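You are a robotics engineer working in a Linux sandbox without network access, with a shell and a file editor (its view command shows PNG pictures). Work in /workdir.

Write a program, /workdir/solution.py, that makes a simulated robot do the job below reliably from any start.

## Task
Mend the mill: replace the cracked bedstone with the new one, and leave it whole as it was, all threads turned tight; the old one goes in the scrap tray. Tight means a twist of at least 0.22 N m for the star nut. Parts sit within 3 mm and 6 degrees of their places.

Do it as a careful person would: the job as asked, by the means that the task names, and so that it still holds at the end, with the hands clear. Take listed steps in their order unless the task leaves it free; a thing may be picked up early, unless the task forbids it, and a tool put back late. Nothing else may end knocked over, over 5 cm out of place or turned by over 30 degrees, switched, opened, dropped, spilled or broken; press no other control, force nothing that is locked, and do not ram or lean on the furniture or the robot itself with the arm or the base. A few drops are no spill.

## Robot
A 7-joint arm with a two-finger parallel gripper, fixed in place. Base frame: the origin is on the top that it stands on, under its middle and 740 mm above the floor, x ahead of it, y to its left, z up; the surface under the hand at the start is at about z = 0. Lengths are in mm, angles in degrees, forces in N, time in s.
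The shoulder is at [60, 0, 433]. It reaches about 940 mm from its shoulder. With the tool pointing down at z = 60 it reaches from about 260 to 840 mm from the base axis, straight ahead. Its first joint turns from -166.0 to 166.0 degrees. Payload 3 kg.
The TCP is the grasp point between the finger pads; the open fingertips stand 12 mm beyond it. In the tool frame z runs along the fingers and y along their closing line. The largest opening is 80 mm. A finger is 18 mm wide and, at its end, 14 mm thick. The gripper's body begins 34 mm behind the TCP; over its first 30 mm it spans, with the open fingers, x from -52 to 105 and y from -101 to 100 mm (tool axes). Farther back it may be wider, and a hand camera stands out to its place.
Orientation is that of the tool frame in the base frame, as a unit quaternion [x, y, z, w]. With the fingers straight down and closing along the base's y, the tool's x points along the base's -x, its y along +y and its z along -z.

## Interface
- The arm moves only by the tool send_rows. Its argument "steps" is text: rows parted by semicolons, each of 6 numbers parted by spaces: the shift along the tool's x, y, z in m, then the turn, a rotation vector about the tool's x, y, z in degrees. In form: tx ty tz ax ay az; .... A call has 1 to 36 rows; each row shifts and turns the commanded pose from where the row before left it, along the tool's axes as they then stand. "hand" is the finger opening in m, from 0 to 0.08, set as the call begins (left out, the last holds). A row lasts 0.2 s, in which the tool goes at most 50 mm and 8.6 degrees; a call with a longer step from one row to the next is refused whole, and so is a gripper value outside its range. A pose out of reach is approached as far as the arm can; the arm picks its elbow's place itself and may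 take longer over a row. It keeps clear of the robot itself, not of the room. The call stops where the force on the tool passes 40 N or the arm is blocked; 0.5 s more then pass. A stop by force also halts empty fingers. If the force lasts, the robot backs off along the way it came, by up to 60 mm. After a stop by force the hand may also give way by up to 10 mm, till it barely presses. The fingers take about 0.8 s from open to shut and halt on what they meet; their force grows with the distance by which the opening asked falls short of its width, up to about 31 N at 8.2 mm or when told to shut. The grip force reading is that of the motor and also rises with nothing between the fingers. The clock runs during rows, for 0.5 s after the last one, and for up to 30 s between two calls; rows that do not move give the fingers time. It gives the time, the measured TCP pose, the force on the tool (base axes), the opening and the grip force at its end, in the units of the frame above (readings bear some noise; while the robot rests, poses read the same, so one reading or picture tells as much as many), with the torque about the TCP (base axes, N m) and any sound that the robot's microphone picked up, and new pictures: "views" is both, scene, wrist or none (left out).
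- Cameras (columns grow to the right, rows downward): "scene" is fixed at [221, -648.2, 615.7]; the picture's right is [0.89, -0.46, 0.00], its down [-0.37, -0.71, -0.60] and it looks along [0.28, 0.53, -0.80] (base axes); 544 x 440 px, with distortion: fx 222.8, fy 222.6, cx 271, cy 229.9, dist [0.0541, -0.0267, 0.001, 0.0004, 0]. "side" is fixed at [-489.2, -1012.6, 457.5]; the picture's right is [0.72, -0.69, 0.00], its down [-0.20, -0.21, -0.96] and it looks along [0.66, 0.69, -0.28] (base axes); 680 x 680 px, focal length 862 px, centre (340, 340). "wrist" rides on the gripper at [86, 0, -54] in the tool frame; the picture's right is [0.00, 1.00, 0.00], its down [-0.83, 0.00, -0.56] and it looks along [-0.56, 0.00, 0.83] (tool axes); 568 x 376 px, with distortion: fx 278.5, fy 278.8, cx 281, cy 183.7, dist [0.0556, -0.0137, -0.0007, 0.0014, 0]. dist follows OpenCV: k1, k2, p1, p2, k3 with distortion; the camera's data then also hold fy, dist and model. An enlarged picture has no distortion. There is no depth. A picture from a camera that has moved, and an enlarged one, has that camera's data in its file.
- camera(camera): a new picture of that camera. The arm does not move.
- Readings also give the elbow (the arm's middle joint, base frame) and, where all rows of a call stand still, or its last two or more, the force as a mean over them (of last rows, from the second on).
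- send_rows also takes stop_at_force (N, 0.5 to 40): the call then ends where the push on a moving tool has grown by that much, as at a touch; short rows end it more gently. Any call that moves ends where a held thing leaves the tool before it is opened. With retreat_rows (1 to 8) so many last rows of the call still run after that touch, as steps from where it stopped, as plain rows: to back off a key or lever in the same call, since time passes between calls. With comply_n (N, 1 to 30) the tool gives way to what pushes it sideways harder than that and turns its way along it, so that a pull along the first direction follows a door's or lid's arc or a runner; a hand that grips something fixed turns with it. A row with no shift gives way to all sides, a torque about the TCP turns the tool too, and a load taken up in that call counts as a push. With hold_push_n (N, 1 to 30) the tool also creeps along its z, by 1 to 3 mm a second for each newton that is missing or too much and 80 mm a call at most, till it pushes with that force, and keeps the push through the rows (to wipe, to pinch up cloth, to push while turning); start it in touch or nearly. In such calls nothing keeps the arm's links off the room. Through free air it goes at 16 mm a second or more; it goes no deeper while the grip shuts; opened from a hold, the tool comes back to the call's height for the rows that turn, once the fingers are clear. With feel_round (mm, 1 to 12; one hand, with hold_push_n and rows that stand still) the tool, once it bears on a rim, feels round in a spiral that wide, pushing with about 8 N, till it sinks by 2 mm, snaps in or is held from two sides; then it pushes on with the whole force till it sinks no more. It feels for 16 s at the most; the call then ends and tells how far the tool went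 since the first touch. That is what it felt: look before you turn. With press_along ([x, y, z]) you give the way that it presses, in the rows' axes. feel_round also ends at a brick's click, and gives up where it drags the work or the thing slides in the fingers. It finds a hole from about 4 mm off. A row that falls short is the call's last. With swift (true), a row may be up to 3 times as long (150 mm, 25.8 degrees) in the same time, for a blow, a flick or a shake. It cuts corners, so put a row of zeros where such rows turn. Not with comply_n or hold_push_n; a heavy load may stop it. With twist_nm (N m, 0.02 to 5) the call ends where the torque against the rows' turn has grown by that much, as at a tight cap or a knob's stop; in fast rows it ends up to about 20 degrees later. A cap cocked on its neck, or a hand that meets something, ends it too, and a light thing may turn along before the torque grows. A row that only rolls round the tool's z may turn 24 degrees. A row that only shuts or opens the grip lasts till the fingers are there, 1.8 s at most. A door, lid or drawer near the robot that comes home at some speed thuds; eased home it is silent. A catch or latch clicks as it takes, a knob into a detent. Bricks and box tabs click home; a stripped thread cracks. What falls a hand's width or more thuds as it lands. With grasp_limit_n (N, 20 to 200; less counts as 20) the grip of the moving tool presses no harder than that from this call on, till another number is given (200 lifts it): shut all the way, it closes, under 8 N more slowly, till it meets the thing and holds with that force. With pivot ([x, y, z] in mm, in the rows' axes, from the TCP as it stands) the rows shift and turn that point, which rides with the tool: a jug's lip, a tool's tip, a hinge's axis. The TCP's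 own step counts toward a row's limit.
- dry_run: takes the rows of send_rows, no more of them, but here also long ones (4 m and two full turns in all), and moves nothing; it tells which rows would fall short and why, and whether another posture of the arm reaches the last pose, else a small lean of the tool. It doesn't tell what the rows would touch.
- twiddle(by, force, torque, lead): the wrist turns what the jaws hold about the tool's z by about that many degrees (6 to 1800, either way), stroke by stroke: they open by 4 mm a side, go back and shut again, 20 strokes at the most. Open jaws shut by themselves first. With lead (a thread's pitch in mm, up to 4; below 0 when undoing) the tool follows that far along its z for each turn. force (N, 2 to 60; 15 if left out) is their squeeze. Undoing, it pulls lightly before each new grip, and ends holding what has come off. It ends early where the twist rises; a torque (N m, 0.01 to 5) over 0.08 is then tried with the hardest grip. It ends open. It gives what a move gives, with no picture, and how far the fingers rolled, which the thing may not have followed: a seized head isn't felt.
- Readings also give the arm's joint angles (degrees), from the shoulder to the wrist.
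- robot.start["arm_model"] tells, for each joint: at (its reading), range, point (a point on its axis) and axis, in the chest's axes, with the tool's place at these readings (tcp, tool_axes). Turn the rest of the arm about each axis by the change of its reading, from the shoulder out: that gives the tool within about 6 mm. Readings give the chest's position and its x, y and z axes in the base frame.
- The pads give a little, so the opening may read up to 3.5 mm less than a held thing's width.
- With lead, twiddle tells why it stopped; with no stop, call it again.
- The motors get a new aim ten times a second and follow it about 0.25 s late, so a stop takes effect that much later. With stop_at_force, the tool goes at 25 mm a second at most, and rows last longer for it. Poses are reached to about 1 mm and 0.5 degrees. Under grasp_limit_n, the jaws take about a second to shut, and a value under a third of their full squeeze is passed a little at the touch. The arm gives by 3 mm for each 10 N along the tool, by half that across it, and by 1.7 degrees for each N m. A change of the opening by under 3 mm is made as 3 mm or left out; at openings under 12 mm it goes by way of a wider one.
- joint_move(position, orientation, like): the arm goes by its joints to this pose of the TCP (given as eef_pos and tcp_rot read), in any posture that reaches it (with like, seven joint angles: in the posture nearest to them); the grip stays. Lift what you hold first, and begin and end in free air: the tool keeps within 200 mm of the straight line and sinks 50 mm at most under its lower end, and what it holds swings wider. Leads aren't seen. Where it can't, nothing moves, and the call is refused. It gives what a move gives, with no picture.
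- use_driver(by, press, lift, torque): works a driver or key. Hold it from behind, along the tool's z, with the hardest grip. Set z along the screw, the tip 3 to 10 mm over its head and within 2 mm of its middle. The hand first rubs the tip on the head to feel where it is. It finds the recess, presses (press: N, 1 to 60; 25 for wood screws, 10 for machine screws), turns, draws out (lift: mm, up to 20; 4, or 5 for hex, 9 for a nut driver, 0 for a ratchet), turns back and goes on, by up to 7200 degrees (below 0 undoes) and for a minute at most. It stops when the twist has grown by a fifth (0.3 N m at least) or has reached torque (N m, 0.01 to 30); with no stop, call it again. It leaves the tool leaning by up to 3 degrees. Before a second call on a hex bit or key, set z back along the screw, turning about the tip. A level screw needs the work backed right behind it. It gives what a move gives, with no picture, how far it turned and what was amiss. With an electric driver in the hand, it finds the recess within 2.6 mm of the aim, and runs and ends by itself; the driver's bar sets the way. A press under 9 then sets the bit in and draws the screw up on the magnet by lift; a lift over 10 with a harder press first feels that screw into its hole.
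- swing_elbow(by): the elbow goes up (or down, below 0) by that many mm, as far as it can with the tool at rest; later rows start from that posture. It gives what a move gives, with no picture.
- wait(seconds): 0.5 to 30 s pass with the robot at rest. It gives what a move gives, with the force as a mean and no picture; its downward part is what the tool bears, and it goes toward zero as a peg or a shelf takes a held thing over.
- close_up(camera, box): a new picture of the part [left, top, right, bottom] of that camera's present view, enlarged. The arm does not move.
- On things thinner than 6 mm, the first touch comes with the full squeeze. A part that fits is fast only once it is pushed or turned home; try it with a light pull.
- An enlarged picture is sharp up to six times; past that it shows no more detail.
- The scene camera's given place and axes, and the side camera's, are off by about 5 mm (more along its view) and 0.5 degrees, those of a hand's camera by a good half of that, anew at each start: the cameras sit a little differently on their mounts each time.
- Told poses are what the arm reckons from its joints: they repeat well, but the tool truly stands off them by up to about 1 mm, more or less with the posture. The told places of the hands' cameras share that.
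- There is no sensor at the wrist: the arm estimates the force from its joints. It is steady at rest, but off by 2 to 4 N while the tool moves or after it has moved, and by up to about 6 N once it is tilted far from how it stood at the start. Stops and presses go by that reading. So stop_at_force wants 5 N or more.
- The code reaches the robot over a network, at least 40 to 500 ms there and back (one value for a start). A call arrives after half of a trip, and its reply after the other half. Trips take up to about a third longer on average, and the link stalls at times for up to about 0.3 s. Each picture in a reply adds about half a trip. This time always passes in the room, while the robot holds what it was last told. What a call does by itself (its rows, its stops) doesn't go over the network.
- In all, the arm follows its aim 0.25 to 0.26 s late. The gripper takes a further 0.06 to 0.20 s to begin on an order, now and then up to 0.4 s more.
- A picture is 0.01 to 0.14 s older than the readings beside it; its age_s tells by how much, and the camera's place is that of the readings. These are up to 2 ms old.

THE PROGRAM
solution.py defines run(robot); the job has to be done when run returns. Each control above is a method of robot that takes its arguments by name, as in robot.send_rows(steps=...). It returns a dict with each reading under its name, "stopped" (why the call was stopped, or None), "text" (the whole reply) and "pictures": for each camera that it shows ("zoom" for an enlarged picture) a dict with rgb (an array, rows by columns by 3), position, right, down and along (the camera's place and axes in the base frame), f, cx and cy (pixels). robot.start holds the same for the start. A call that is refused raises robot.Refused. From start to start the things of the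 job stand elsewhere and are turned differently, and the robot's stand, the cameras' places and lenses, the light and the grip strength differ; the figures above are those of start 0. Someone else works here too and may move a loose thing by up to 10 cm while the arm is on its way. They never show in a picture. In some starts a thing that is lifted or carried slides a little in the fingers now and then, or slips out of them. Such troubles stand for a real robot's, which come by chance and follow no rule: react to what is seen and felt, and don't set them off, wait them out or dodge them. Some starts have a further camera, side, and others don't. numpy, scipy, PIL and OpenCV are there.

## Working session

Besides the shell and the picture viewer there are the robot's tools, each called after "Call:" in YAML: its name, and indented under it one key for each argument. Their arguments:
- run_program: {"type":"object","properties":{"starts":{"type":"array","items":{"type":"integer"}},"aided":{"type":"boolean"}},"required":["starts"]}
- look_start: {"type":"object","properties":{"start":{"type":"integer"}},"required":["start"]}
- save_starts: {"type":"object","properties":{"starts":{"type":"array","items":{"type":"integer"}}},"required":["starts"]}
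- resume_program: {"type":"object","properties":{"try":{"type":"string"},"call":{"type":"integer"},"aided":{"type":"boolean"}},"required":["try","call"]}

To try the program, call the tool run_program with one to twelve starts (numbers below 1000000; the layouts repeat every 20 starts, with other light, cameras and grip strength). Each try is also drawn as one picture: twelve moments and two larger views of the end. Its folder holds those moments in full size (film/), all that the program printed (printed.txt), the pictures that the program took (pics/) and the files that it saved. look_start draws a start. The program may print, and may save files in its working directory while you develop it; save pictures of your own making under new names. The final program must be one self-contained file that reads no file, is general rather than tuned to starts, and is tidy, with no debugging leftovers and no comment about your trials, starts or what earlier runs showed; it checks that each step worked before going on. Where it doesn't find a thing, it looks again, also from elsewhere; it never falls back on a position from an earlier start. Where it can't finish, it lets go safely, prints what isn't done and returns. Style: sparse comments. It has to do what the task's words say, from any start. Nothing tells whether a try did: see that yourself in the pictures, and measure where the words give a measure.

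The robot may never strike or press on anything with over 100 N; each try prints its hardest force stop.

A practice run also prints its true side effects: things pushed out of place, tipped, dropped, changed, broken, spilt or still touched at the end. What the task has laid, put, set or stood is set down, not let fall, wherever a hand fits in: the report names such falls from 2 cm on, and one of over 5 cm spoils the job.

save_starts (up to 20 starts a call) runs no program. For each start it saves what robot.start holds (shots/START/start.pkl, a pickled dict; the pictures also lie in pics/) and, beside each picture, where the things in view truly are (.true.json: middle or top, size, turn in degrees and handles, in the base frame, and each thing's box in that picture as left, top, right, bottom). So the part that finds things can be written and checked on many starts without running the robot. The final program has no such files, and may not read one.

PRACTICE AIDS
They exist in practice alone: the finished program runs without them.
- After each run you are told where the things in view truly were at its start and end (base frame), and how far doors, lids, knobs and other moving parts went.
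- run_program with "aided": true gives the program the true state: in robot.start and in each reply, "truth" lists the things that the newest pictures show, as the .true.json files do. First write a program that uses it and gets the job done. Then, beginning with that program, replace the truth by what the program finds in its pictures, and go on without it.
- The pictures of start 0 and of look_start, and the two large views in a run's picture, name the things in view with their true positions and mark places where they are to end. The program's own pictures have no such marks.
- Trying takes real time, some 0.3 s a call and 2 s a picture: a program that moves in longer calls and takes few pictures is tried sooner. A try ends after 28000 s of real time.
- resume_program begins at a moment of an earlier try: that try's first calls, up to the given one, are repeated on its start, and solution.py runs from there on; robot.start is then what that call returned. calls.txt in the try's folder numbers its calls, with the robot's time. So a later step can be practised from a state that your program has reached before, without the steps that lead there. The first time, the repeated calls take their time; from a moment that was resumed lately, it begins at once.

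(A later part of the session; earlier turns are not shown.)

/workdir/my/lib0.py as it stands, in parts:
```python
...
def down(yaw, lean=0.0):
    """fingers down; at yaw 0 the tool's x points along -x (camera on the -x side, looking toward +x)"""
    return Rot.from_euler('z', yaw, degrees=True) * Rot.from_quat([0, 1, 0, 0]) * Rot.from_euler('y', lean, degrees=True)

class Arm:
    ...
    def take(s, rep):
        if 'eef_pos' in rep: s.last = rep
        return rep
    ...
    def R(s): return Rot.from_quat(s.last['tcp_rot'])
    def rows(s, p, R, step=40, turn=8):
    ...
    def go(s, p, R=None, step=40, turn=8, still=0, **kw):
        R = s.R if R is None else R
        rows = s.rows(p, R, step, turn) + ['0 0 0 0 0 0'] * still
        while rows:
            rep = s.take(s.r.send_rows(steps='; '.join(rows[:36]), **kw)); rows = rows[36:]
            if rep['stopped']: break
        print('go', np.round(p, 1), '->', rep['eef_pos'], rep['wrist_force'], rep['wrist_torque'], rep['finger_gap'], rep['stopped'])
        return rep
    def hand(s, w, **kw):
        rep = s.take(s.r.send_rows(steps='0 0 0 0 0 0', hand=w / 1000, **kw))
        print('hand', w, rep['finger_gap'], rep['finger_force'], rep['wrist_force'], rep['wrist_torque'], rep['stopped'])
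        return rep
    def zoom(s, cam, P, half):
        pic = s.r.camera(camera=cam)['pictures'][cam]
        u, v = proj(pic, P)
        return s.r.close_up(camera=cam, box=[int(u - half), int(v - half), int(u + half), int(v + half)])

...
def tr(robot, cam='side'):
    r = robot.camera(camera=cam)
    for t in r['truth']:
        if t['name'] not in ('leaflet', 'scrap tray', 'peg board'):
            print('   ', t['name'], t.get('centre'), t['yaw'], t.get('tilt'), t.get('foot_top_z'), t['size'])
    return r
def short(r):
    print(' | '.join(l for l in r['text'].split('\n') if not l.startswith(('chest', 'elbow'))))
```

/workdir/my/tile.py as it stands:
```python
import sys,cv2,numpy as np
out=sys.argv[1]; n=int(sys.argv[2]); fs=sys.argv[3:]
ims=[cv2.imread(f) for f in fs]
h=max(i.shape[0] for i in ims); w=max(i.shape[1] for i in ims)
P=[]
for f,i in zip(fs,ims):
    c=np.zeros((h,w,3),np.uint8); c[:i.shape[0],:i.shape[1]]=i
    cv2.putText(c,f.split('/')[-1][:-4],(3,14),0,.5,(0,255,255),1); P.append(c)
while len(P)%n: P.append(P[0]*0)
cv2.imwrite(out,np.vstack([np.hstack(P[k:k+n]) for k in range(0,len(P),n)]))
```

View /workdir/my/t.png

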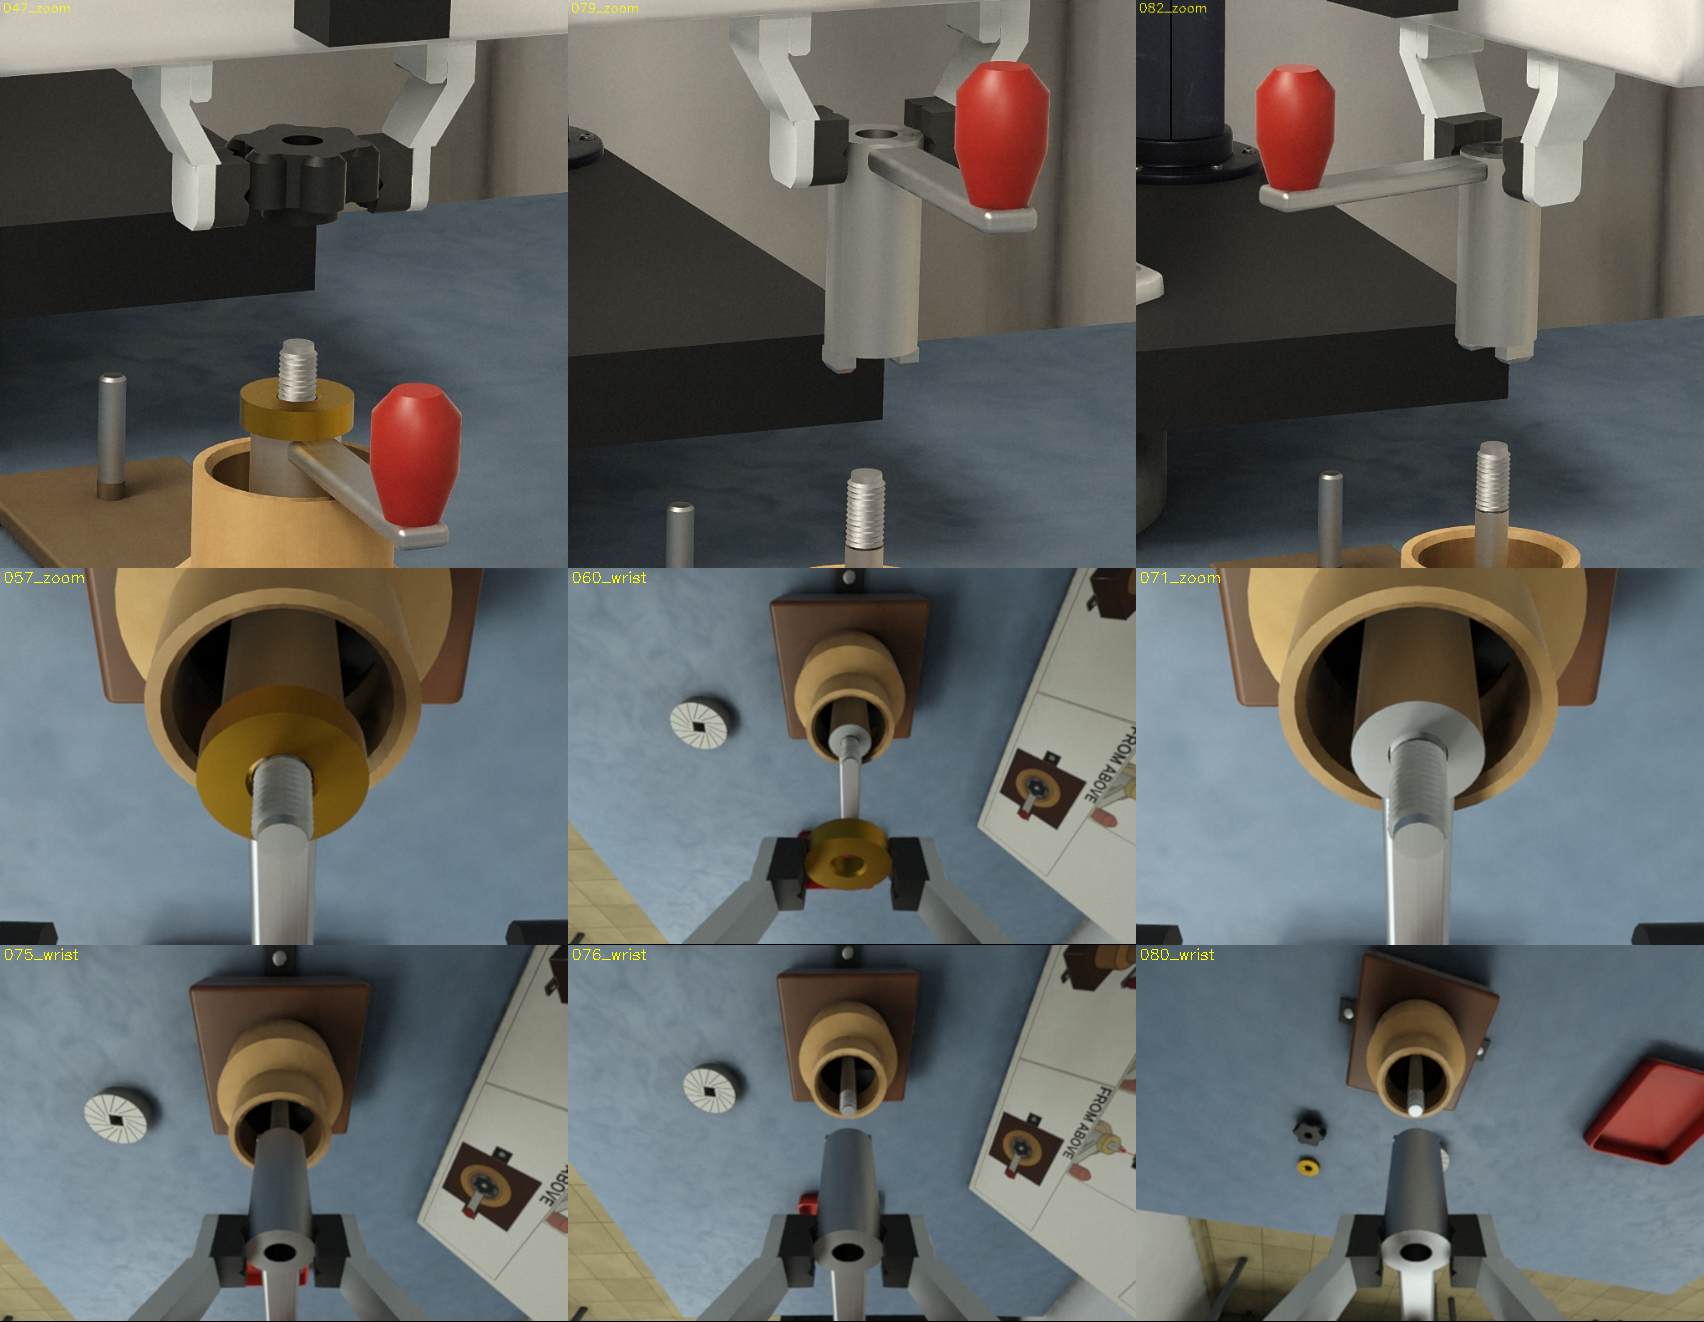

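```bash
cd /workdir; cat > my/geo.py <<'E'
import json,numpy as np,cv2
def load(f):
    p=json.load(open(f[:-4]+'.json')); 
    for k in ('position','right','down','along'): p[k]=np.array(p[k])
    p['rgb']=cv2.imread(f)[...,::-1].copy(); return p
def ray(p,u,v):
    K=np.array([[p['f'],0,p['cx']],[0,p.get('fy',p['f']),p['cy']],[0,0,1]])
    x,y=cv2.undistortPoints(np.array([[[u,v]]],float),K,np.array(p.get('dist',[0]*5),float))[0,0]
    return p['along']+x*p['right']+y*p['down']
def onz(p,u,v,z):
    d=ray(p,u,v); return p['position']+d*(z-p['position'][2])/d[2]
def onplane(p,u,v,P,n):
    d=ray(p,u,v); return p['position']+d*((np.array(P)-p['position'])@n)/(d@n)
E
python3 - <<'E'
import sys; sys.path.insert(0,'my')
from geo import *
p=load('runs/008_start12/pics/076_wrist.png')
for u,v in ((210,31),(349,28),(342,155),(226,155)): print(onz(p,u,v,50).round(1))
p=load('runs/008_start12/pics/079_zoom.png'); print({k:v for k,v in p.items() if k!='rgb'})
print(open('runs/008_start12/calls.txt').read()[-200:])
E
cat > my/e5.py <<'E'
def run(robot):
    a = Arm(robot)
    M = np.array([500, 58, 0.])
    a.take(robot.wait(seconds=0.5))
    a.go([500, 58, 260], down(0))
    P = M + [-47 - 74, -50, 0]
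    a.go(P + [0, 0, 260], down(0))
    a.go(P + [0, 0, 70], down(0))
    a.go(P + [0, 0, 55], down(0), stop_at_force=6)
    a.hand(50, views='wrist')
    a.go(P + [0, 0, 200], down(0), hand=0.08)
    tr(robot)
    a.zoom('side', P + [30, 0, 50], 70)
    a.go([500, 58, 200], down(0))
    a.go([500, 58, 136], down(0), stop_at_force=8)
    a.hand(0)
    a.go([500, 58, 150], down(0), stop_at_force=12)
    a.go([500, 58, 270], down(0), step=20, views='wrist')
    tr(robot)
    a.zoom('side', M + [0, 0, 110], 80)
    a.go([470, -170, 270], down(0))
    a.go([470, -170, 92], down(0))
    a.go([470, -170, 80], down(0), stop_at_force=6)
    a.hand(80)
    a.go([470, -170, 220], down(0))
    a.go([500, 58, 220], down(0))
    a.zoom('wrist', M + [0, 0, 90], 70)
    a.go([500, 58, 220], down(-60))
    a.zoom('wrist', M + [0, 0, 90], 70)
    cam = robot.camera(camera='side')['pictures']['side']
    T = np.array([640, -30, 150.])
    d = T - cam['position']
    yaw = np.degrees(np.arctan2(d[1], d[0])) - 90
    print(yaw)
    a.go(T + [0, 0, 70], down(yaw))
    a.go(T, down(yaw))
    r = a.zoom('side', T + [0, 0, 60], 110)
    r = a.zoom('side', T + [0, 0, 10], 57)
    short(a.take(robot.wait(seconds=0.5)))
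    a.go(T, down(yaw - 90))
    r = a.zoom('side', T + [0, 0, 60], 110)
    short(a.take(robot.wait(seconds=0.5)))
E
cat my/lib0.py my/e5.py > solution.py
```

```text
[ 4.405e+02 -2.000e-01  5.000e+01]
[438.8 114.8  50. ]
[556.8 124.2  50. ]
[556.2  -0.6  50. ]
{'position': array([1420. , -335.6,  481.5]), 'right': array([0.3119, 0.9501, 0.    ]), 'down': array([ 0.308 , -0.1011, -0.946 ]), 'along': array([-0.8988,  0.295 , -0.3242]), 'f': 4793.5, 'cx': -59.6, 'cy': 674.0, 'age_s': 0.031}
ows
59 272.6 s send_rows
60 274.5 s send_rows
61 276.3 s send_rows
62 276.7 s camera
63 277.1 s camera
64 277.5 s close_up
65 280.5 s send_rows
66 280.9 s camera
67 281.3 s close_up
68 281.8 s camera
```

Call:
resume_program:
  try: "runs/008_start12"
  call: 68
  aided: true

```text
start 12: the program ran to its end; ended at 334 s after 41 calls; force stops 0; side effects: none; picture: runs/009_start12/film.png
truly, at the start (base frame, mm): new bedstone middle [563.0, -103.0, 9.0], turned -100.0 degrees; runner stone middle [500.0, 58.0, 81.0], turned 0.0 degrees; mill hopper middle [500.0, 58.0, 92.0], turned 0.0 degrees; mill crank middle [537.0, 58.0, 132.0], turned 0.0 degrees; brass collar middle [500.0, 58.0, 150.0], turned 0.0 degrees; star nut middle [500.0, 58.0, 164.0], turned 0.0 degrees; scrap tray top [810.0, 38.0, 4.0], turned 0.0 degrees; leaflet middle [527.0, 339.0, 133.0], turned 0.0 degrees; peg board middle [210.0, 128.0, 27.0], turned 0.0 degrees
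truly, at the end (base frame, mm): new bedstone middle [563.0, -103.0, 9.0], turned -100.0 degrees; runner stone middle [500.0, 58.0, 82.0], turned 0.0 degrees; mill hopper middle [471.0, -170.0, 42.0], turned 0.0 degrees; mill crank middle [416.0, 8.0, 45.0], turned 0.0 degrees; brass collar middle [400.0, -171.0, 4.0], turned 0.0 degrees; star nut middle [400.0, -100.0, 10.0], turned -1.0 degrees; cracked bedstone middle [500.0, 58.0, 64.0], turned 0.0 degrees; scrap tray top [810.0, 38.0, 4.0], turned 0.0 degrees; scrap tray middle [810.0, 38.0, 13.0], turned 0.0 degrees; leaflet middle [527.0, 339.0, 133.0], turned 0.0 degrees
 -0.03] 79.4 None
go [500  58 136] -> [499.7, 57.6, 136.1] [0.5, 2.2, -0.5] [-0.25, 0.06, -0.02] 79.4 None
hand 0 53.6 28.8 [0.5, 2.1, -0.6] [-0.31, 0.07, 0.01] None
go [500  58 150] -> [499.8, 58.2, 149.5] [1.0, 0.1, -1.3] [0.07, 0.02, -0.17] 53.6 None
go [500  58 270] -> [499.0, 58.1, 270.6] [-1.0, -0.7, -1.4] [0.18, -0.1, -0.11] 53.6 None
    new bedstone [563.0, -103.0, 9.0] -100.0 0 [0.0, 18.0] [55.0, 55.0, 18.0]
    runner stone [500.0, 58.0, 82.0] 0.0 0 [73.0, 91.0] [56.0, 56.0, 18.0]
    mill hopper [499.0, 58.0, 226.0] 0.0 0 [184.0, 268.0] [80.0, 80.0, 84.0]
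    mill crank [416.0, 8.0, 45.0] 0.0 3 [-5.0, 94.0] [97.0, 23.0, 94.0]
    brass collar [400.0, -171.0, 4.0] 0.0 0 [0.0, 8.0] [30.0, 30.0, 8.0]
    star nut [400.0, -100.0, 10.0] -1.0 0 [0.0, 20.0] [40.0, 36.0, 20.0]
    cracked bedstone [500.0, 58.0, 64.0] 0.0 0 [55.0, 73.0] [55.0, 55.0, 18.0]
go [ 470 -170  270] -> [469.8, -170.5, 269.4] [-1.3, 1.9, -1.4] [-0.16, -0.09, -0.03] 53.6 None
go [ 470 -170   92] -> [470.6, -169.4, 92.1] [1.4, 0.1, -0.5] [0.08, 0.08, -0.03] 53.6 None
go [ 470 -170   80] -> [470.8, -169.6, 85.9] [0.1, 2.6, -0.4] [-0.13, 0.1, 0.03] 53.6 stopped in row 1: the force on the tool changed by as much as was asked; the commanded pose now lies on the row's line, as far along as the tool got
hand 80 80.2 0.0 [0.6, 2.9, -1.3] [-0.14, 0.13, 0.03] None
go [ 470 -170  220] -> [469.0, -170.5, 220.2] [0.6, 1.9, -1.4] [0.02, 0.06, -0.16] 80.2 None
go [500  58 220] -> [500.8, 59.0, 220.8] [-0.8, 0.6, -0.1] [0.14, -0.09, -0.1] 80.2 None
go [500  58 220] -> [500.4, 57.3, 219.4] [-0.7, 1.1, -1.5] [-0.03, 0.02, -0.12] 80.2 None
68.60500880452139
go [640. -30. 220.] -> [640.1, -29.3, 219.4] [-1.6, 3.4, -0.9] [-0.29, -0.07, 0.02] 80.2 None
go [640. -30. 150.] -> [640.5, -29.5, 150.1] [-1.0, 0.7, -0.7] [-0.03, -0.07, -0.04] 80.2 None
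clock: 328.6 | eef_pos: [640.2, -29.7, 150.1] | tcp_rot: [-0.565, 0.825, 0.001, -0.001] | wrist_force: [-0.8, 0.3, -0.9] | mean force: [-0.79, 0.31, -0.86] | wrist_torque: [0.06, -0.05, -0.09] | finger_gap: 80.2 | finger_force: 0.1 | joint angles: [-18.2, 33.4, 14.4, 118.9, -15.8, 29.7, -61.0]
go [640. -30. 150.] -> [639.2, -30.0, 149.8] [1.3, 0.6, -0.6] [0.02, 0.22, -0.21] 80.2 None
clock: 334.0 | eef_pos: [639.3, -30.0, 149.9] | tcp_rot: [0.189, 0.982, 0.002, 0.0] | wrist_force: [1.3, 0.6, -0.6] | mean force: [1.26, 0.6, -0.6] | wrist_torque: [0.0, 0.22, -0.19] | finger_gap: 80.2 | finger_force: 0.1 | joint angles: [-1.1, 32.2, -1.8, 119.6, 2.5, 28.2, 17.0]
```

```bash
cd /workdir; cat runs/009*/printed.txt | cut -c1-150 | head -24; ls runs/009*/pics | grep png | tr '\n' ' '
```

```text
go [500  58 260] -> [499.9, 58.1, 260.1] [-0.4, 0.2, 0.5] [0.07, -0.01, -0.03] 22.4 None
go [379.   8. 260.] -> [379.2, 8.3, 259.3] [-0.7, 1.4, -0.8] [-0.2, -0.15, -0.24] 22.4 None
go [379.   8.  70.] -> [378.7, 8.4, 69.3] [-1.9, 3.0, -2.5] [-0.29, -0.11, 0.01] 22.4 None
go [379.   8.  55.] -> [378.6, 8.5, 61.9] [-0.5, 1.7, -0.2] [-0.1, 0.18, 0.13] 22.8 stopped in row 1: the force on the tool changed by as much as was 
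hand 50 49.8 0.0 [0.1, 1.4, -0.8] [0.02, 0.08, 0.11] None
go [379.   8. 200.] -> [378.9, 8.5, 199.7] [0.5, 0.5, 1.6] [0.01, 0.1, -0.24] 79.4 None
    new bedstone [563.0, -103.0, 9.0] -100.0 0 [0.0, 18.0] [55.0, 55.0, 18.0]
    mill hopper [500.0, 58.0, 92.0] 0.0 0 [50.0, 134.0] [80.0, 80.0, 84.0]
    mill crank [416.0, 8.0, 45.0] 0.0 3 [-5.0, 94.0] [97.0, 23.0, 94.0]
    brass collar [400.0, -171.0, 4.0] 0.0 0 [0.0, 8.0] [30.0, 30.0, 8.0]
    star nut [400.0, -100.0, 10.0] -1.0 0 [0.0, 20.0] [40.0, 36.0, 20.0]
go [500  58 200] -> [501.3, 58.5, 200.2] [1.3, 1.3, -1.1] [-0.22, 0.03, -0.03] 79.4 None
go [500  58 136] -> [499.7, 57.6, 136.1] [0.5, 2.2, -0.5] [-0.25, 0.06, -0.02] 79.4 None
hand 0 53.6 28.8 [0.5, 2.1, -0.6] [-0.31, 0.07, 0.01] None
go [500  58 150] -> [499.8, 58.2, 149.5] [1.0, 0.1, -1.3] [0.07, 0.02, -0.17] 53.6 None
go [500  58 270] -> [499.0, 58.1, 270.6] [-1.0, -0.7, -1.4] [0.18, -0.1, -0.11] 53.6 None
    new bedstone [563.0, -103.0, 9.0] -100.0 0 [0.0, 18.0] [55.0, 55.0, 18.0]
    runner stone [500.0, 58.0, 82.0] 0.0 0 [73.0, 91.0] [56.0, 56.0, 18.0]
    mill hopper [499.0, 58.0, 226.0] 0.0 0 [184.0, 268.0] [80.0, 80.0, 84.0]
    mill crank [416.0, 8.0, 45.0] 0.0 3 [-5.0, 94.0] [97.0, 23.0, 94.0]
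    brass collar [400.0, -171.0, 4.0] 0.0 0 [0.0, 8.0] [30.0, 30.0, 8.0]
    star nut [400.0, -100.0, 10.0] -1.0 0 [0.0, 20.0] [40.0, 36.0, 20.0]
    cracked bedstone [500.0, 58.0, 64.0] 0.0 0 [55.0, 73.0] [55.0, 55.0, 18.0]
go [ 470 -170  270] -> [469.8, -170.5, 269.4] [-1.3, 1.9, -1.4] [-0.16, -0.09, -0.03] 53.6 None
085_side.png 091_wrist.png 093_side.png 094_side.png 095_zoom.png 101_wrist.png 102_side.png 103_side.png 104_zoom.png 112_wrist.png 113_zoom.png 115_wrist.png 116_zoom.png 117_side.png 121_side.png 122_zoom.png 123_side.png 124_zoom.png 127_side.png 128_zoom.png 
```

```bash
cd /workdir; d=runs/009_start12/pics; python3 my/tile.py my/t.png 3 $d/104_zoom.png $d/122_zoom.png $d/128_zoom.png;  python3 my/tile.py my/t2.png 3 $d/091_wrist.png $d/113_zoom.png $d/116_zoom.png; python3 -c "
import cv2,numpy as np
a=cv2.imread('my/t.png');b=cv2.imread('my/t2.png');a=cv2.resize(a,(b.shape[1],b.shape[1]//3));cv2.imwrite('my/t.png',np.vstack([a,b]))"
```

```text
(no output)
```

View /workdir/my/t.png

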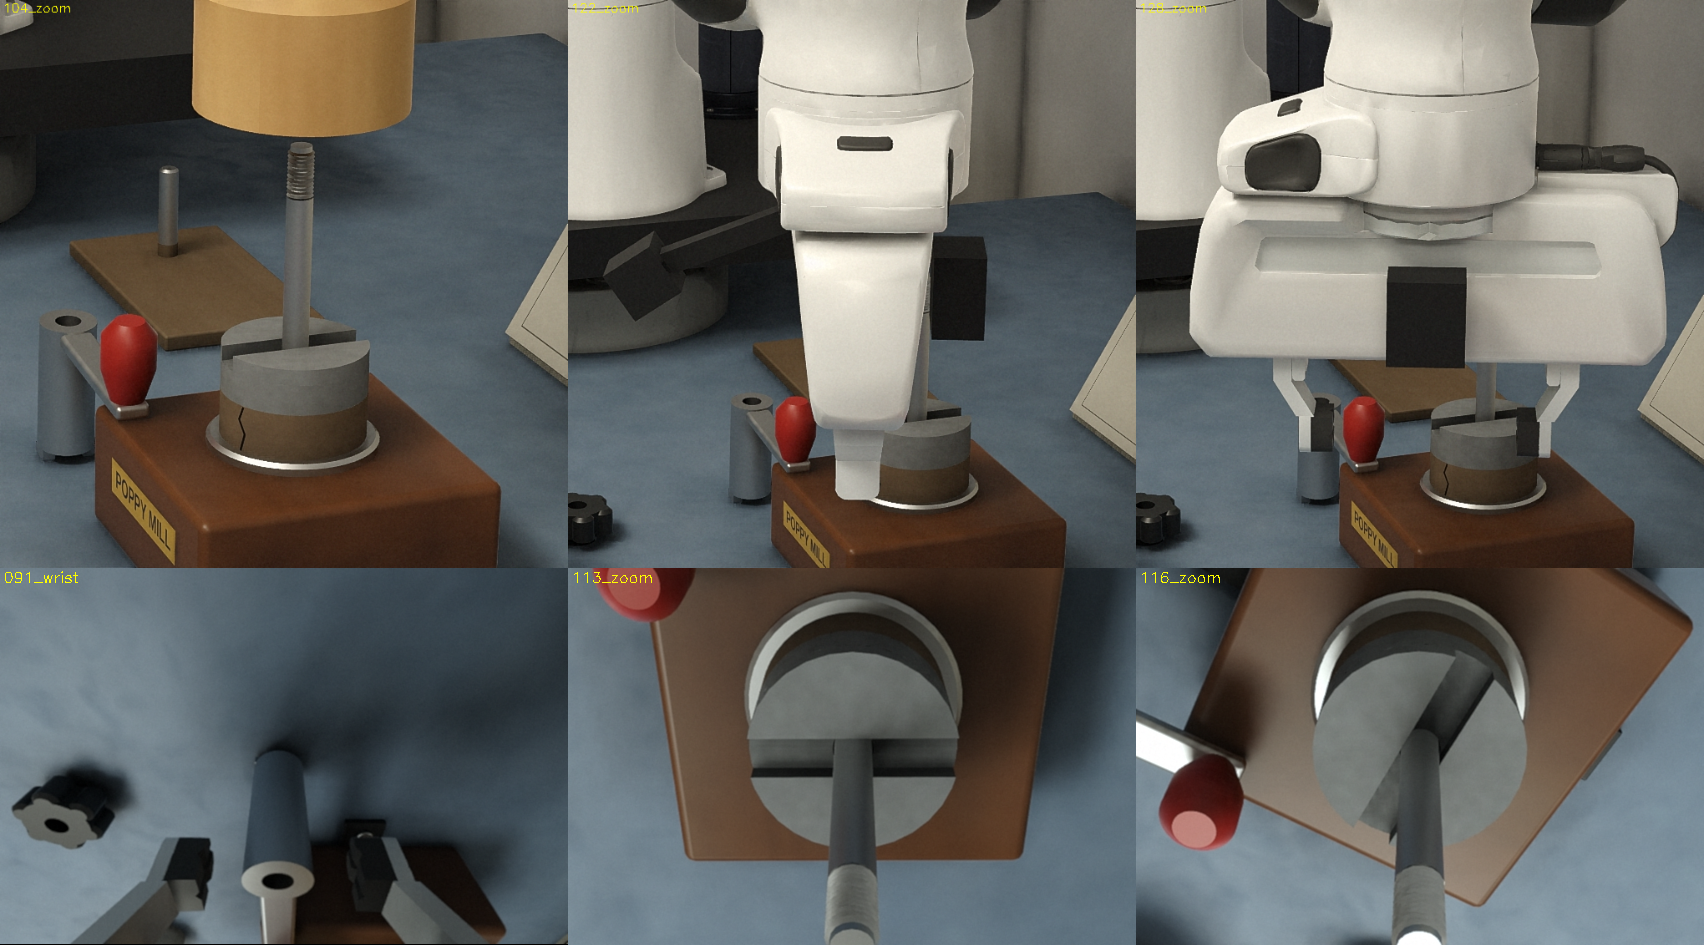

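```bash
cd /workdir; python3 - <<'E'
import sys; sys.path.insert(0,'my')
from geo import *
from scipy.spatial.transform import Rotation as Rot
def rect(f,T,q,ax,out,off=0):
    p=load(f); R=Rot.from_quat(q).as_matrix()
    s=4
    a,z=np.meshgrid(np.arange(-70,120,1/s),np.arange(-150,30,1/s))
    P=np.array(T)+a[...,None]*R[:,ax]+z[...,None]*R[:,2]+off*R[:,1-ax]
    d=P-p['position']; w=d@p['along']
    im=cv2.remap(p['rgb'],(p['cx']+p['f']*(d@p['right'])/w).astype('f4'),(p['cy']+p['f']*(d@p['down'])/w).astype('f4'),1)[...,::-1].copy()
    im=(255*(im/255.)**.6).astype('u1')
    for v in range(-70,120,10):
        cv2.line(im,((v+70)*s,0),((v+70)*s,2000),(0,200,0) if v else (0,0,255),1); cv2.putText(im,str(v),((v+70)*s+1,10),0,.33,(0,0,255))
    for v in range(-150,30,10):
        cv2.line(im,(0,(v+150)*s),(2000,(v+150)*s),(0,200,0) if v else (0,0,255),1); cv2.putText(im,str(v),(0,(v+150)*s-1),0,.33,(0,0,255))
    return im
a=rect('runs/009_start12/pics/122_zoom.png',[640.2,-29.7,150.1],[-0.565,0.825,0.001,-0.001],0,0)
b=rect('runs/009_start12/pics/128_zoom.png',[639.3,-30,149.9],[0.189,0.982,0.002,0],1,0,0)
cv2.imwrite('my/t.png',np.hstack([a,b]))
E
```

```text
(no output)
```

View /workdir/my/t.png

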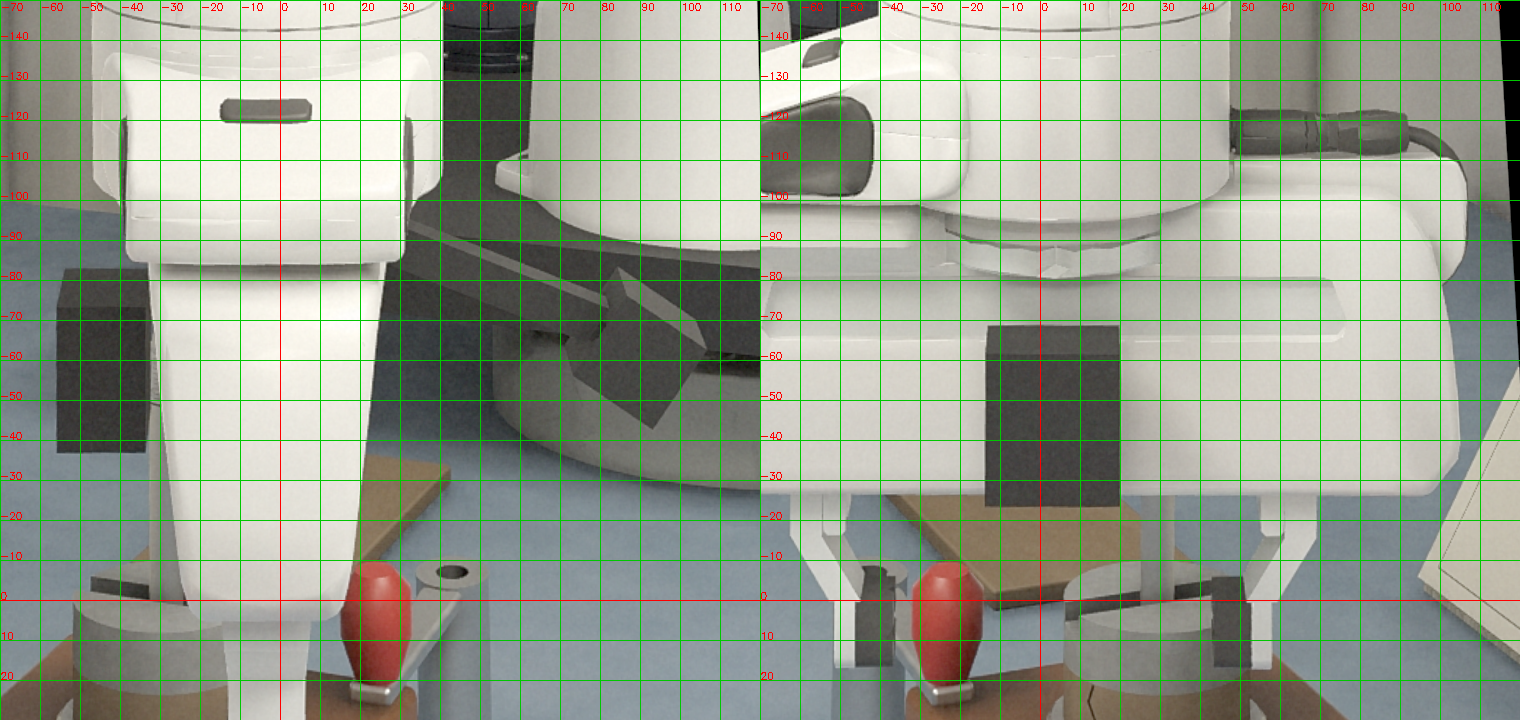

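```bash
cd /workdir; tail -2 runs/009_start12/calls.txt; cat > my/e6.py <<'E'
def tilted(az, th=45):
    """hand's body on the side az of the spindle, camera above the far side"""
    return down(az, th)
def run(robot):
    a = Arm(robot)
    M = np.array([500, 58, 0.])
    a.take(robot.wait(seconds=0.5))
    a.go([640, -30, 230], down(0))
    P = np.array([381, 8, 0.])
    a.go(P + [0, 0, 230], down(0), hand=0.05)
    a.go(P + [0, 0, 62], down(0))
    a.hand(0)
    a.go(P + [0, 0, 250], down(0))
    a.go(P + [0, 0, 250], down(-135))
    P = M + [46 + 60, 46 + 60, 0]
    a.go(P + [0, 0, 250], down(-135))
    a.go(P + [0, 0, 68], down(-135))
    a.go(P + [0, 0, 55], down(-135), stop_at_force=6)
    a.hand(50)
    a.go(P + [0, 0, 230], down(-135), hand=0.07)
    R = tilted(-135)
    print(R.as_matrix().round(2))
    print(robot.dry_run(steps=';'.join(a.rows(M + [0, 0, 220], R, 400, 90))))
    a.go(M + [0, 0, 220], R, views='wrist')
    a.go(M + [0, 0, 130], R, views='wrist', stop_at_force=6)
    a.go(M + [0, 0, 92], R, views='wrist', stop_at_force=6)
    a.zoom('side', M + [0, 0, 130], 80)
    a.hand(0, views='wrist')
    a.go(M + [0, 0, 205], R, step=15, views='wrist')
    tr(robot)
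    P = np.array([680, -100, 0.])
    a.go(P + [0, 0, 205], R)
    a.go(P + [0, 0, 26], R)
    a.go(P + [0, 0, 10], R, stop_at_force=6)
    a.hand(70, views='wrist')
    a.go(P + [0, 0, 220], R)
    a.go(M + [0, 0, 220], R, views='wrist')
    a.go(M + [0, 0, 90], R)
    a.go(M + [0, 0, 68], R, stop_at_force=6, views='wrist')
    a.zoom('side', M + [0, 0, 120], 80)
    a.go(M + [0, 0, max(a.p[2] + 2, 75)], R)
    a.hand(0, views='wrist')
    a.go(M + [0, 0, 205], R, step=15, views='wrist')
    tr(robot)
    a.zoom('side', M + [0, 0, 70], 57)
E
cat my/lib0.py my/e6.py > solution.py
```

```text
108 332.6 s close_up
109 334.0 s wait
```

Call:
resume_program:
  try: "runs/009_start12"
  call: 109
  aided: true

```text
start 12: the program ran to its end; ended at 397 s after 37 calls; force stops 0; side effects: pm worn is still touched; picture: runs/010_start12/film.png
truly, at the start (base frame, mm): new bedstone middle [563.0, -103.0, 9.0], turned -100.0 degrees; runner stone middle [500.0, 58.0, 81.0], turned 0.0 degrees; mill hopper middle [500.0, 58.0, 92.0], turned 0.0 degrees; mill crank middle [537.0, 58.0, 132.0], turned 0.0 degrees; brass collar middle [500.0, 58.0, 150.0], turned 0.0 degrees; star nut middle [500.0, 58.0, 164.0], turned 0.0 degrees; scrap tray top [810.0, 38.0, 4.0], turned 0.0 degrees; leaflet middle [527.0, 339.0, 133.0], turned 0.0 degrees; peg board middle [210.0, 128.0, 27.0], turned 0.0 degrees
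truly, at the end (base frame, mm): new bedstone middle [563.0, -103.0, 9.0], turned -100.0 degrees; runner stone middle [681.0, -100.0, 9.0], turned 0.0 degrees; mill hopper middle [471.0, -170.0, 42.0], turned 0.0 degrees; mill crank middle [580.0, 136.0, 45.0], turned -135.0 degrees; brass collar middle [400.0, -171.0, 4.0], turned 0.0 degrees; star nut middle [400.0, -100.0, 10.0], turned -1.0 degrees; cracked bedstone middle [502.0, 59.0, 193.0], turned 0.0 degrees; scrap tray top [810.0, 38.0, 4.0], turned 0.0 degrees; leaflet middle [527.0, 339.0, 133.0], turned 0.0 degrees; peg board middle [210.0, 128.0, 27.0], turned 0.0 degrees; scrap tray middle [810.0, 38.0, 13.0], turned 0.0 degrees
.4, -1.0, 1.5] [-0.07, 0.1, 0.02] 69.5 None
hand 0 55.5 28.7 [0.5, -0.4, 1.2] [0.0, 0.01, 0.01] None
go [500.  58. 205.] -> [499.6, 57.5, 204.5] [-0.9, -0.2, 3.0] [-0.21, 0.11, -0.23] 55.5 None
    new bedstone [563.0, -103.0, 9.0] -100.0 0 [0.0, 18.0] [55.0, 55.0, 18.0]
    runner stone [500.0, 58.0, 194.0] -1.0 0 [185.0, 203.0] [56.0, 56.0, 18.0]
    mill hopper [471.0, -170.0, 42.0] 0.0 0 [0.0, 84.0] [80.0, 80.0, 84.0]
    mill crank [580.0, 136.0, 45.0] -135.0 3 [-5.0, 94.0] [97.0, 23.0, 94.0]
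    brass collar [400.0, -171.0, 4.0] 0.0 0 [0.0, 8.0] [30.0, 30.0, 8.0]
    star nut [400.0, -100.0, 10.0] -1.0 0 [0.0, 20.0] [40.0, 36.0, 20.0]
    cracked bedstone [500.0, 58.0, 64.0] 0.0 0 [55.0, 73.0] [55.0, 55.0, 18.0]
go [ 680. -100.  205.] -> [679.8, -100.0, 204.2] [0.1, -1.7, -1.7] [0.0, -0.27, 0.03] 55.5 None
go [ 680. -100.   26.] -> [680.5, -99.4, 27.4] [1.6, -0.8, -0.5] [0.0, 0.17, -0.2] 55.5 None
go [ 680. -100.   10.] -> [679.8, -100.0, 19.8] [0.3, 1.1, 0.7] [0.05, -0.05, -0.23] 55.5 stopped in row 1: the force on the tool changed by as much as was asked; the commanded pose now lies on the row's line, as far along as the tool got
hand 70 69.5 0.0 [1.0, 1.6, -0.2] [0.0, -0.05, -0.27] None
go [ 680. -100.  220.] -> [680.1, -99.7, 220.6] [1.2, 2.4, 0.0] [-0.03, 0.13, -0.18] 69.5 None
go [500.  58. 220.] -> [499.6, 58.1, 220.1] [2.5, 0.4, 0.6] [-0.18, 0.08, -0.01] 69.5 None
go [500.  58.  90.] -> [500.8, 58.4, 89.6] [0.9, 1.5, -0.3] [0.08, 0.03, -0.09] 69.5 None
go [500.  58.  68.] -> [499.9, 58.8, 68.8] [0.4, 1.5, 0.6] [-0.07, -0.05, -0.24] 69.5 stopped in row 1: the force on the tool changed by as much as was asked; the commanded pose now lies on the row's line, as far along as the tool got
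go [500.  58.  75.] -> [499.0, 57.5, 74.8] [0.6, 1.2, 0.0] [0.11, 0.02, -0.25] 69.5 None
hand 0 55.5 29.0 [0.2, 1.6, 0.9] [0.12, -0.02, -0.25] None
go [500.  58. 205.] -> [500.3, 58.5, 204.7] [0.5, -0.5, -2.0] [0.08, -0.06, -0.19] 55.5 None
    new bedstone [563.0, -103.0, 9.0] -100.0 0 [0.0, 18.0] [55.0, 55.0, 18.0]
    runner stone [681.0, -100.0, 9.0] 0.0 0 [0.0, 18.0] [56.0, 56.0, 18.0]
    mill hopper [471.0, -170.0, 42.0] 0.0 0 [0.0, 84.0] [80.0, 80.0, 84.0]
    mill crank [580.0, 136.0, 45.0] -135.0 3 [-5.0, 94.0] [97.0, 23.0, 94.0]
    brass collar [400.0, -171.0, 4.0] 0.0 0 [0.0, 8.0] [30.0, 30.0, 8.0]
    star nut [400.0, -100.0, 10.0] -1.0 0 [0.0, 20.0] [40.0, 36.0, 20.0]
    cracked bedstone [502.0, 59.0, 193.0] 0.0 0 [184.0, 202.0] [55.0, 55.0, 18.0]
```

```bash
cd /workdir; cat runs/010*/printed.txt | cut -c1-400 | head -22; ls runs/010*/pics | grep png | tr '\n' ' '
```

```text
go [640 -30 230] -> [640.5, -29.6, 230.4] [-2.0, 0.1, -0.7] [0.05, -0.15, -0.18] 80.2 None
go [381.   8. 230.] -> [380.5, 8.1, 230.8] [0.8, 1.9, 0.8] [-0.1, 0.03, -0.15] 50.2 None
go [381.   8.  62.] -> [380.6, 8.3, 62.1] [3.1, 2.6, 1.1] [-0.29, 0.34, -0.15] 50.2 None
hand 0 22.4 29.2 [3.1, 2.4, 0.9] [-0.22, 0.42, -0.19] None
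go [381.   8. 250.] -> [379.8, 8.2, 249.9] [1.0, 0.9, -1.2] [-0.11, 0.17, -0.04] 22.4 None
go [381.   8. 250.] -> [382.1, 7.6, 250.1] [2.3, 0.6, -2.9] [0.2, 0.28, -0.26] 22.4 None
go [606. 164. 250.] -> [607.2, 162.7, 251.4] [-0.4, 0.6, -2.1] [-0.06, -0.19, -0.18] 22.4 None
go [606. 164.  68.] -> [605.6, 163.3, 67.6] [0.9, 3.0, -1.5] [-0.17, 0.13, -0.1] 22.4 None
go [606. 164.  55.] -> [606.2, 163.4, 62.1] [-0.9, 1.7, 1.3] [0.02, -0.12, 0.04] 22.8 stopped in row 1: the force on the tool changed by as much as was asked; the commanded pose now lies on the row's line, as far along as the tool got
hand 50 49.8 0.1 [-0.1, 0.4, 0.0] [0.1, -0.01, -0.1] None
go [606. 164. 230.] -> [604.8, 163.7, 231.0] [0.9, 0.7, -3.0] [0.16, 0.1, -0.15] 69.5 None
[[ 0.5   0.71  0.5 ]
 [ 0.5  -0.71  0.5 ]
 [ 0.71  0.   -0.71]]
{'stopped': None, 'text': 'every row is in reach', 'every row is in reach': '', 'truth': [{'name': 'new bedstone', 'centre': [563.0, -103.0, 9.0], 'size': [55.0, 55.0, 18.0], 'yaw': -100.0, 'tilt': 0, 'foot_top_z': [0.0, 18.0]}, {'name': 'runner stone', 'centre': [500.0, 58.0, 82.0], 'size': [56.0, 56.0, 18.0], 'yaw': 0.0, 'tilt': 0, 'foot_top_z': [73.0, 91.0]}, {'name': 'mill hopper', 'centre': [
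go [500.  58. 220.] -> [499.6, 59.0, 219.3] [1.7, 0.9, 2.4] [-0.12, 0.07, -0.06] 69.5 None
go [500.  58. 130.] -> [499.7, 57.8, 129.9] [1.7, -0.4, 0.3] [0.02, 0.02, -0.05] 69.5 None
go [500.  58.  92.] -> [500.2, 58.3, 92.3] [0.4, -1.0, 1.5] [-0.07, 0.1, 0.02] 69.5 None
hand 0 55.5 28.7 [0.5, -0.4, 1.2] [0.0, 0.01, 0.01] None
go [500.  58. 205.] -> [499.6, 57.5, 204.5] [-0.9, -0.2, 3.0] [-0.21, 0.11, -0.23] 55.5 None
    new bedstone [563.0, -103.0, 9.0] -100.0 0 [0.0, 18.0] [55.0, 55.0, 18.0]
    runner stone [500.0, 58.0, 194.0] -1.0 0 [185.0, 203.0] [56.0, 56.0, 18.0]
146_wrist.png 147_wrist.png 148_wrist.png 150_side.png 151_zoom.png 152_wrist.png 153_wrist.png 154_side.png 158_wrist.png 160_wrist.png 162_wrist.png 164_side.png 165_zoom.png 167_wrist.png 168_wrist.png 169_side.png 170_side.png 171_zoom.png 
```

```bash
cd /workdir; d=runs/010_start12/pics; python3 my/tile.py my/t.png 3 $d/151_zoom.png $d/165_zoom.png $d/171_zoom.png;  python3 my/tile.py my/t2.png 3 $d/146_wrist.png $d/152_wrist.png $d/153_wrist.png $d/160_wrist.png $d/167_wrist.png $d/168_wrist.png; python3 -c "
import cv2,numpy as np
a=cv2.imread('my/t.png');b=cv2.imread('my/t2.png');a=cv2.resize(a,(b.shape[1],b.shape[1]//3));cv2.imwrite('my/t.png',np.vstack([a,b]))"; cat runs/010*/calls.txt | tail -38 | tr '\n' ';'
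```

```text
109 334.0 s wait;110 335.3 s wait;111 336.7 s send_rows;112 339.0 s send_rows;113 340.8 s send_rows;114 342.7 s send_rows;115 344.5 s send_rows;116 348.9 s send_rows;117 351.8 s send_rows;118 353.6 s send_rows;119 355.0 s send_rows;120 357.2 s send_rows;121 359.0 s send_rows;122 359.2 s dry_run;123 361.2 s send_rows;124 365.8 s send_rows;125 368.2 s send_rows;126 368.6 s camera;127 369.1 s close_up;128 370.9 s send_rows;129 373.6 s send_rows;130 374.0 s camera;131 376.1 s send_rows;132 378.0 s send_rows;133 379.4 s send_rows;134 380.6 s send_rows;135 382.7 s send_rows;136 384.7 s send_rows;137 386.6 s send_rows;138 388.6 s send_rows;139 389.1 s camera;140 389.5 s close_up;141 390.6 s send_rows;142 392.3 s send_rows;143 395.1 s send_rows;144 395.5 s camera;145 395.9 s camera;146 396.3 s close_up;
```

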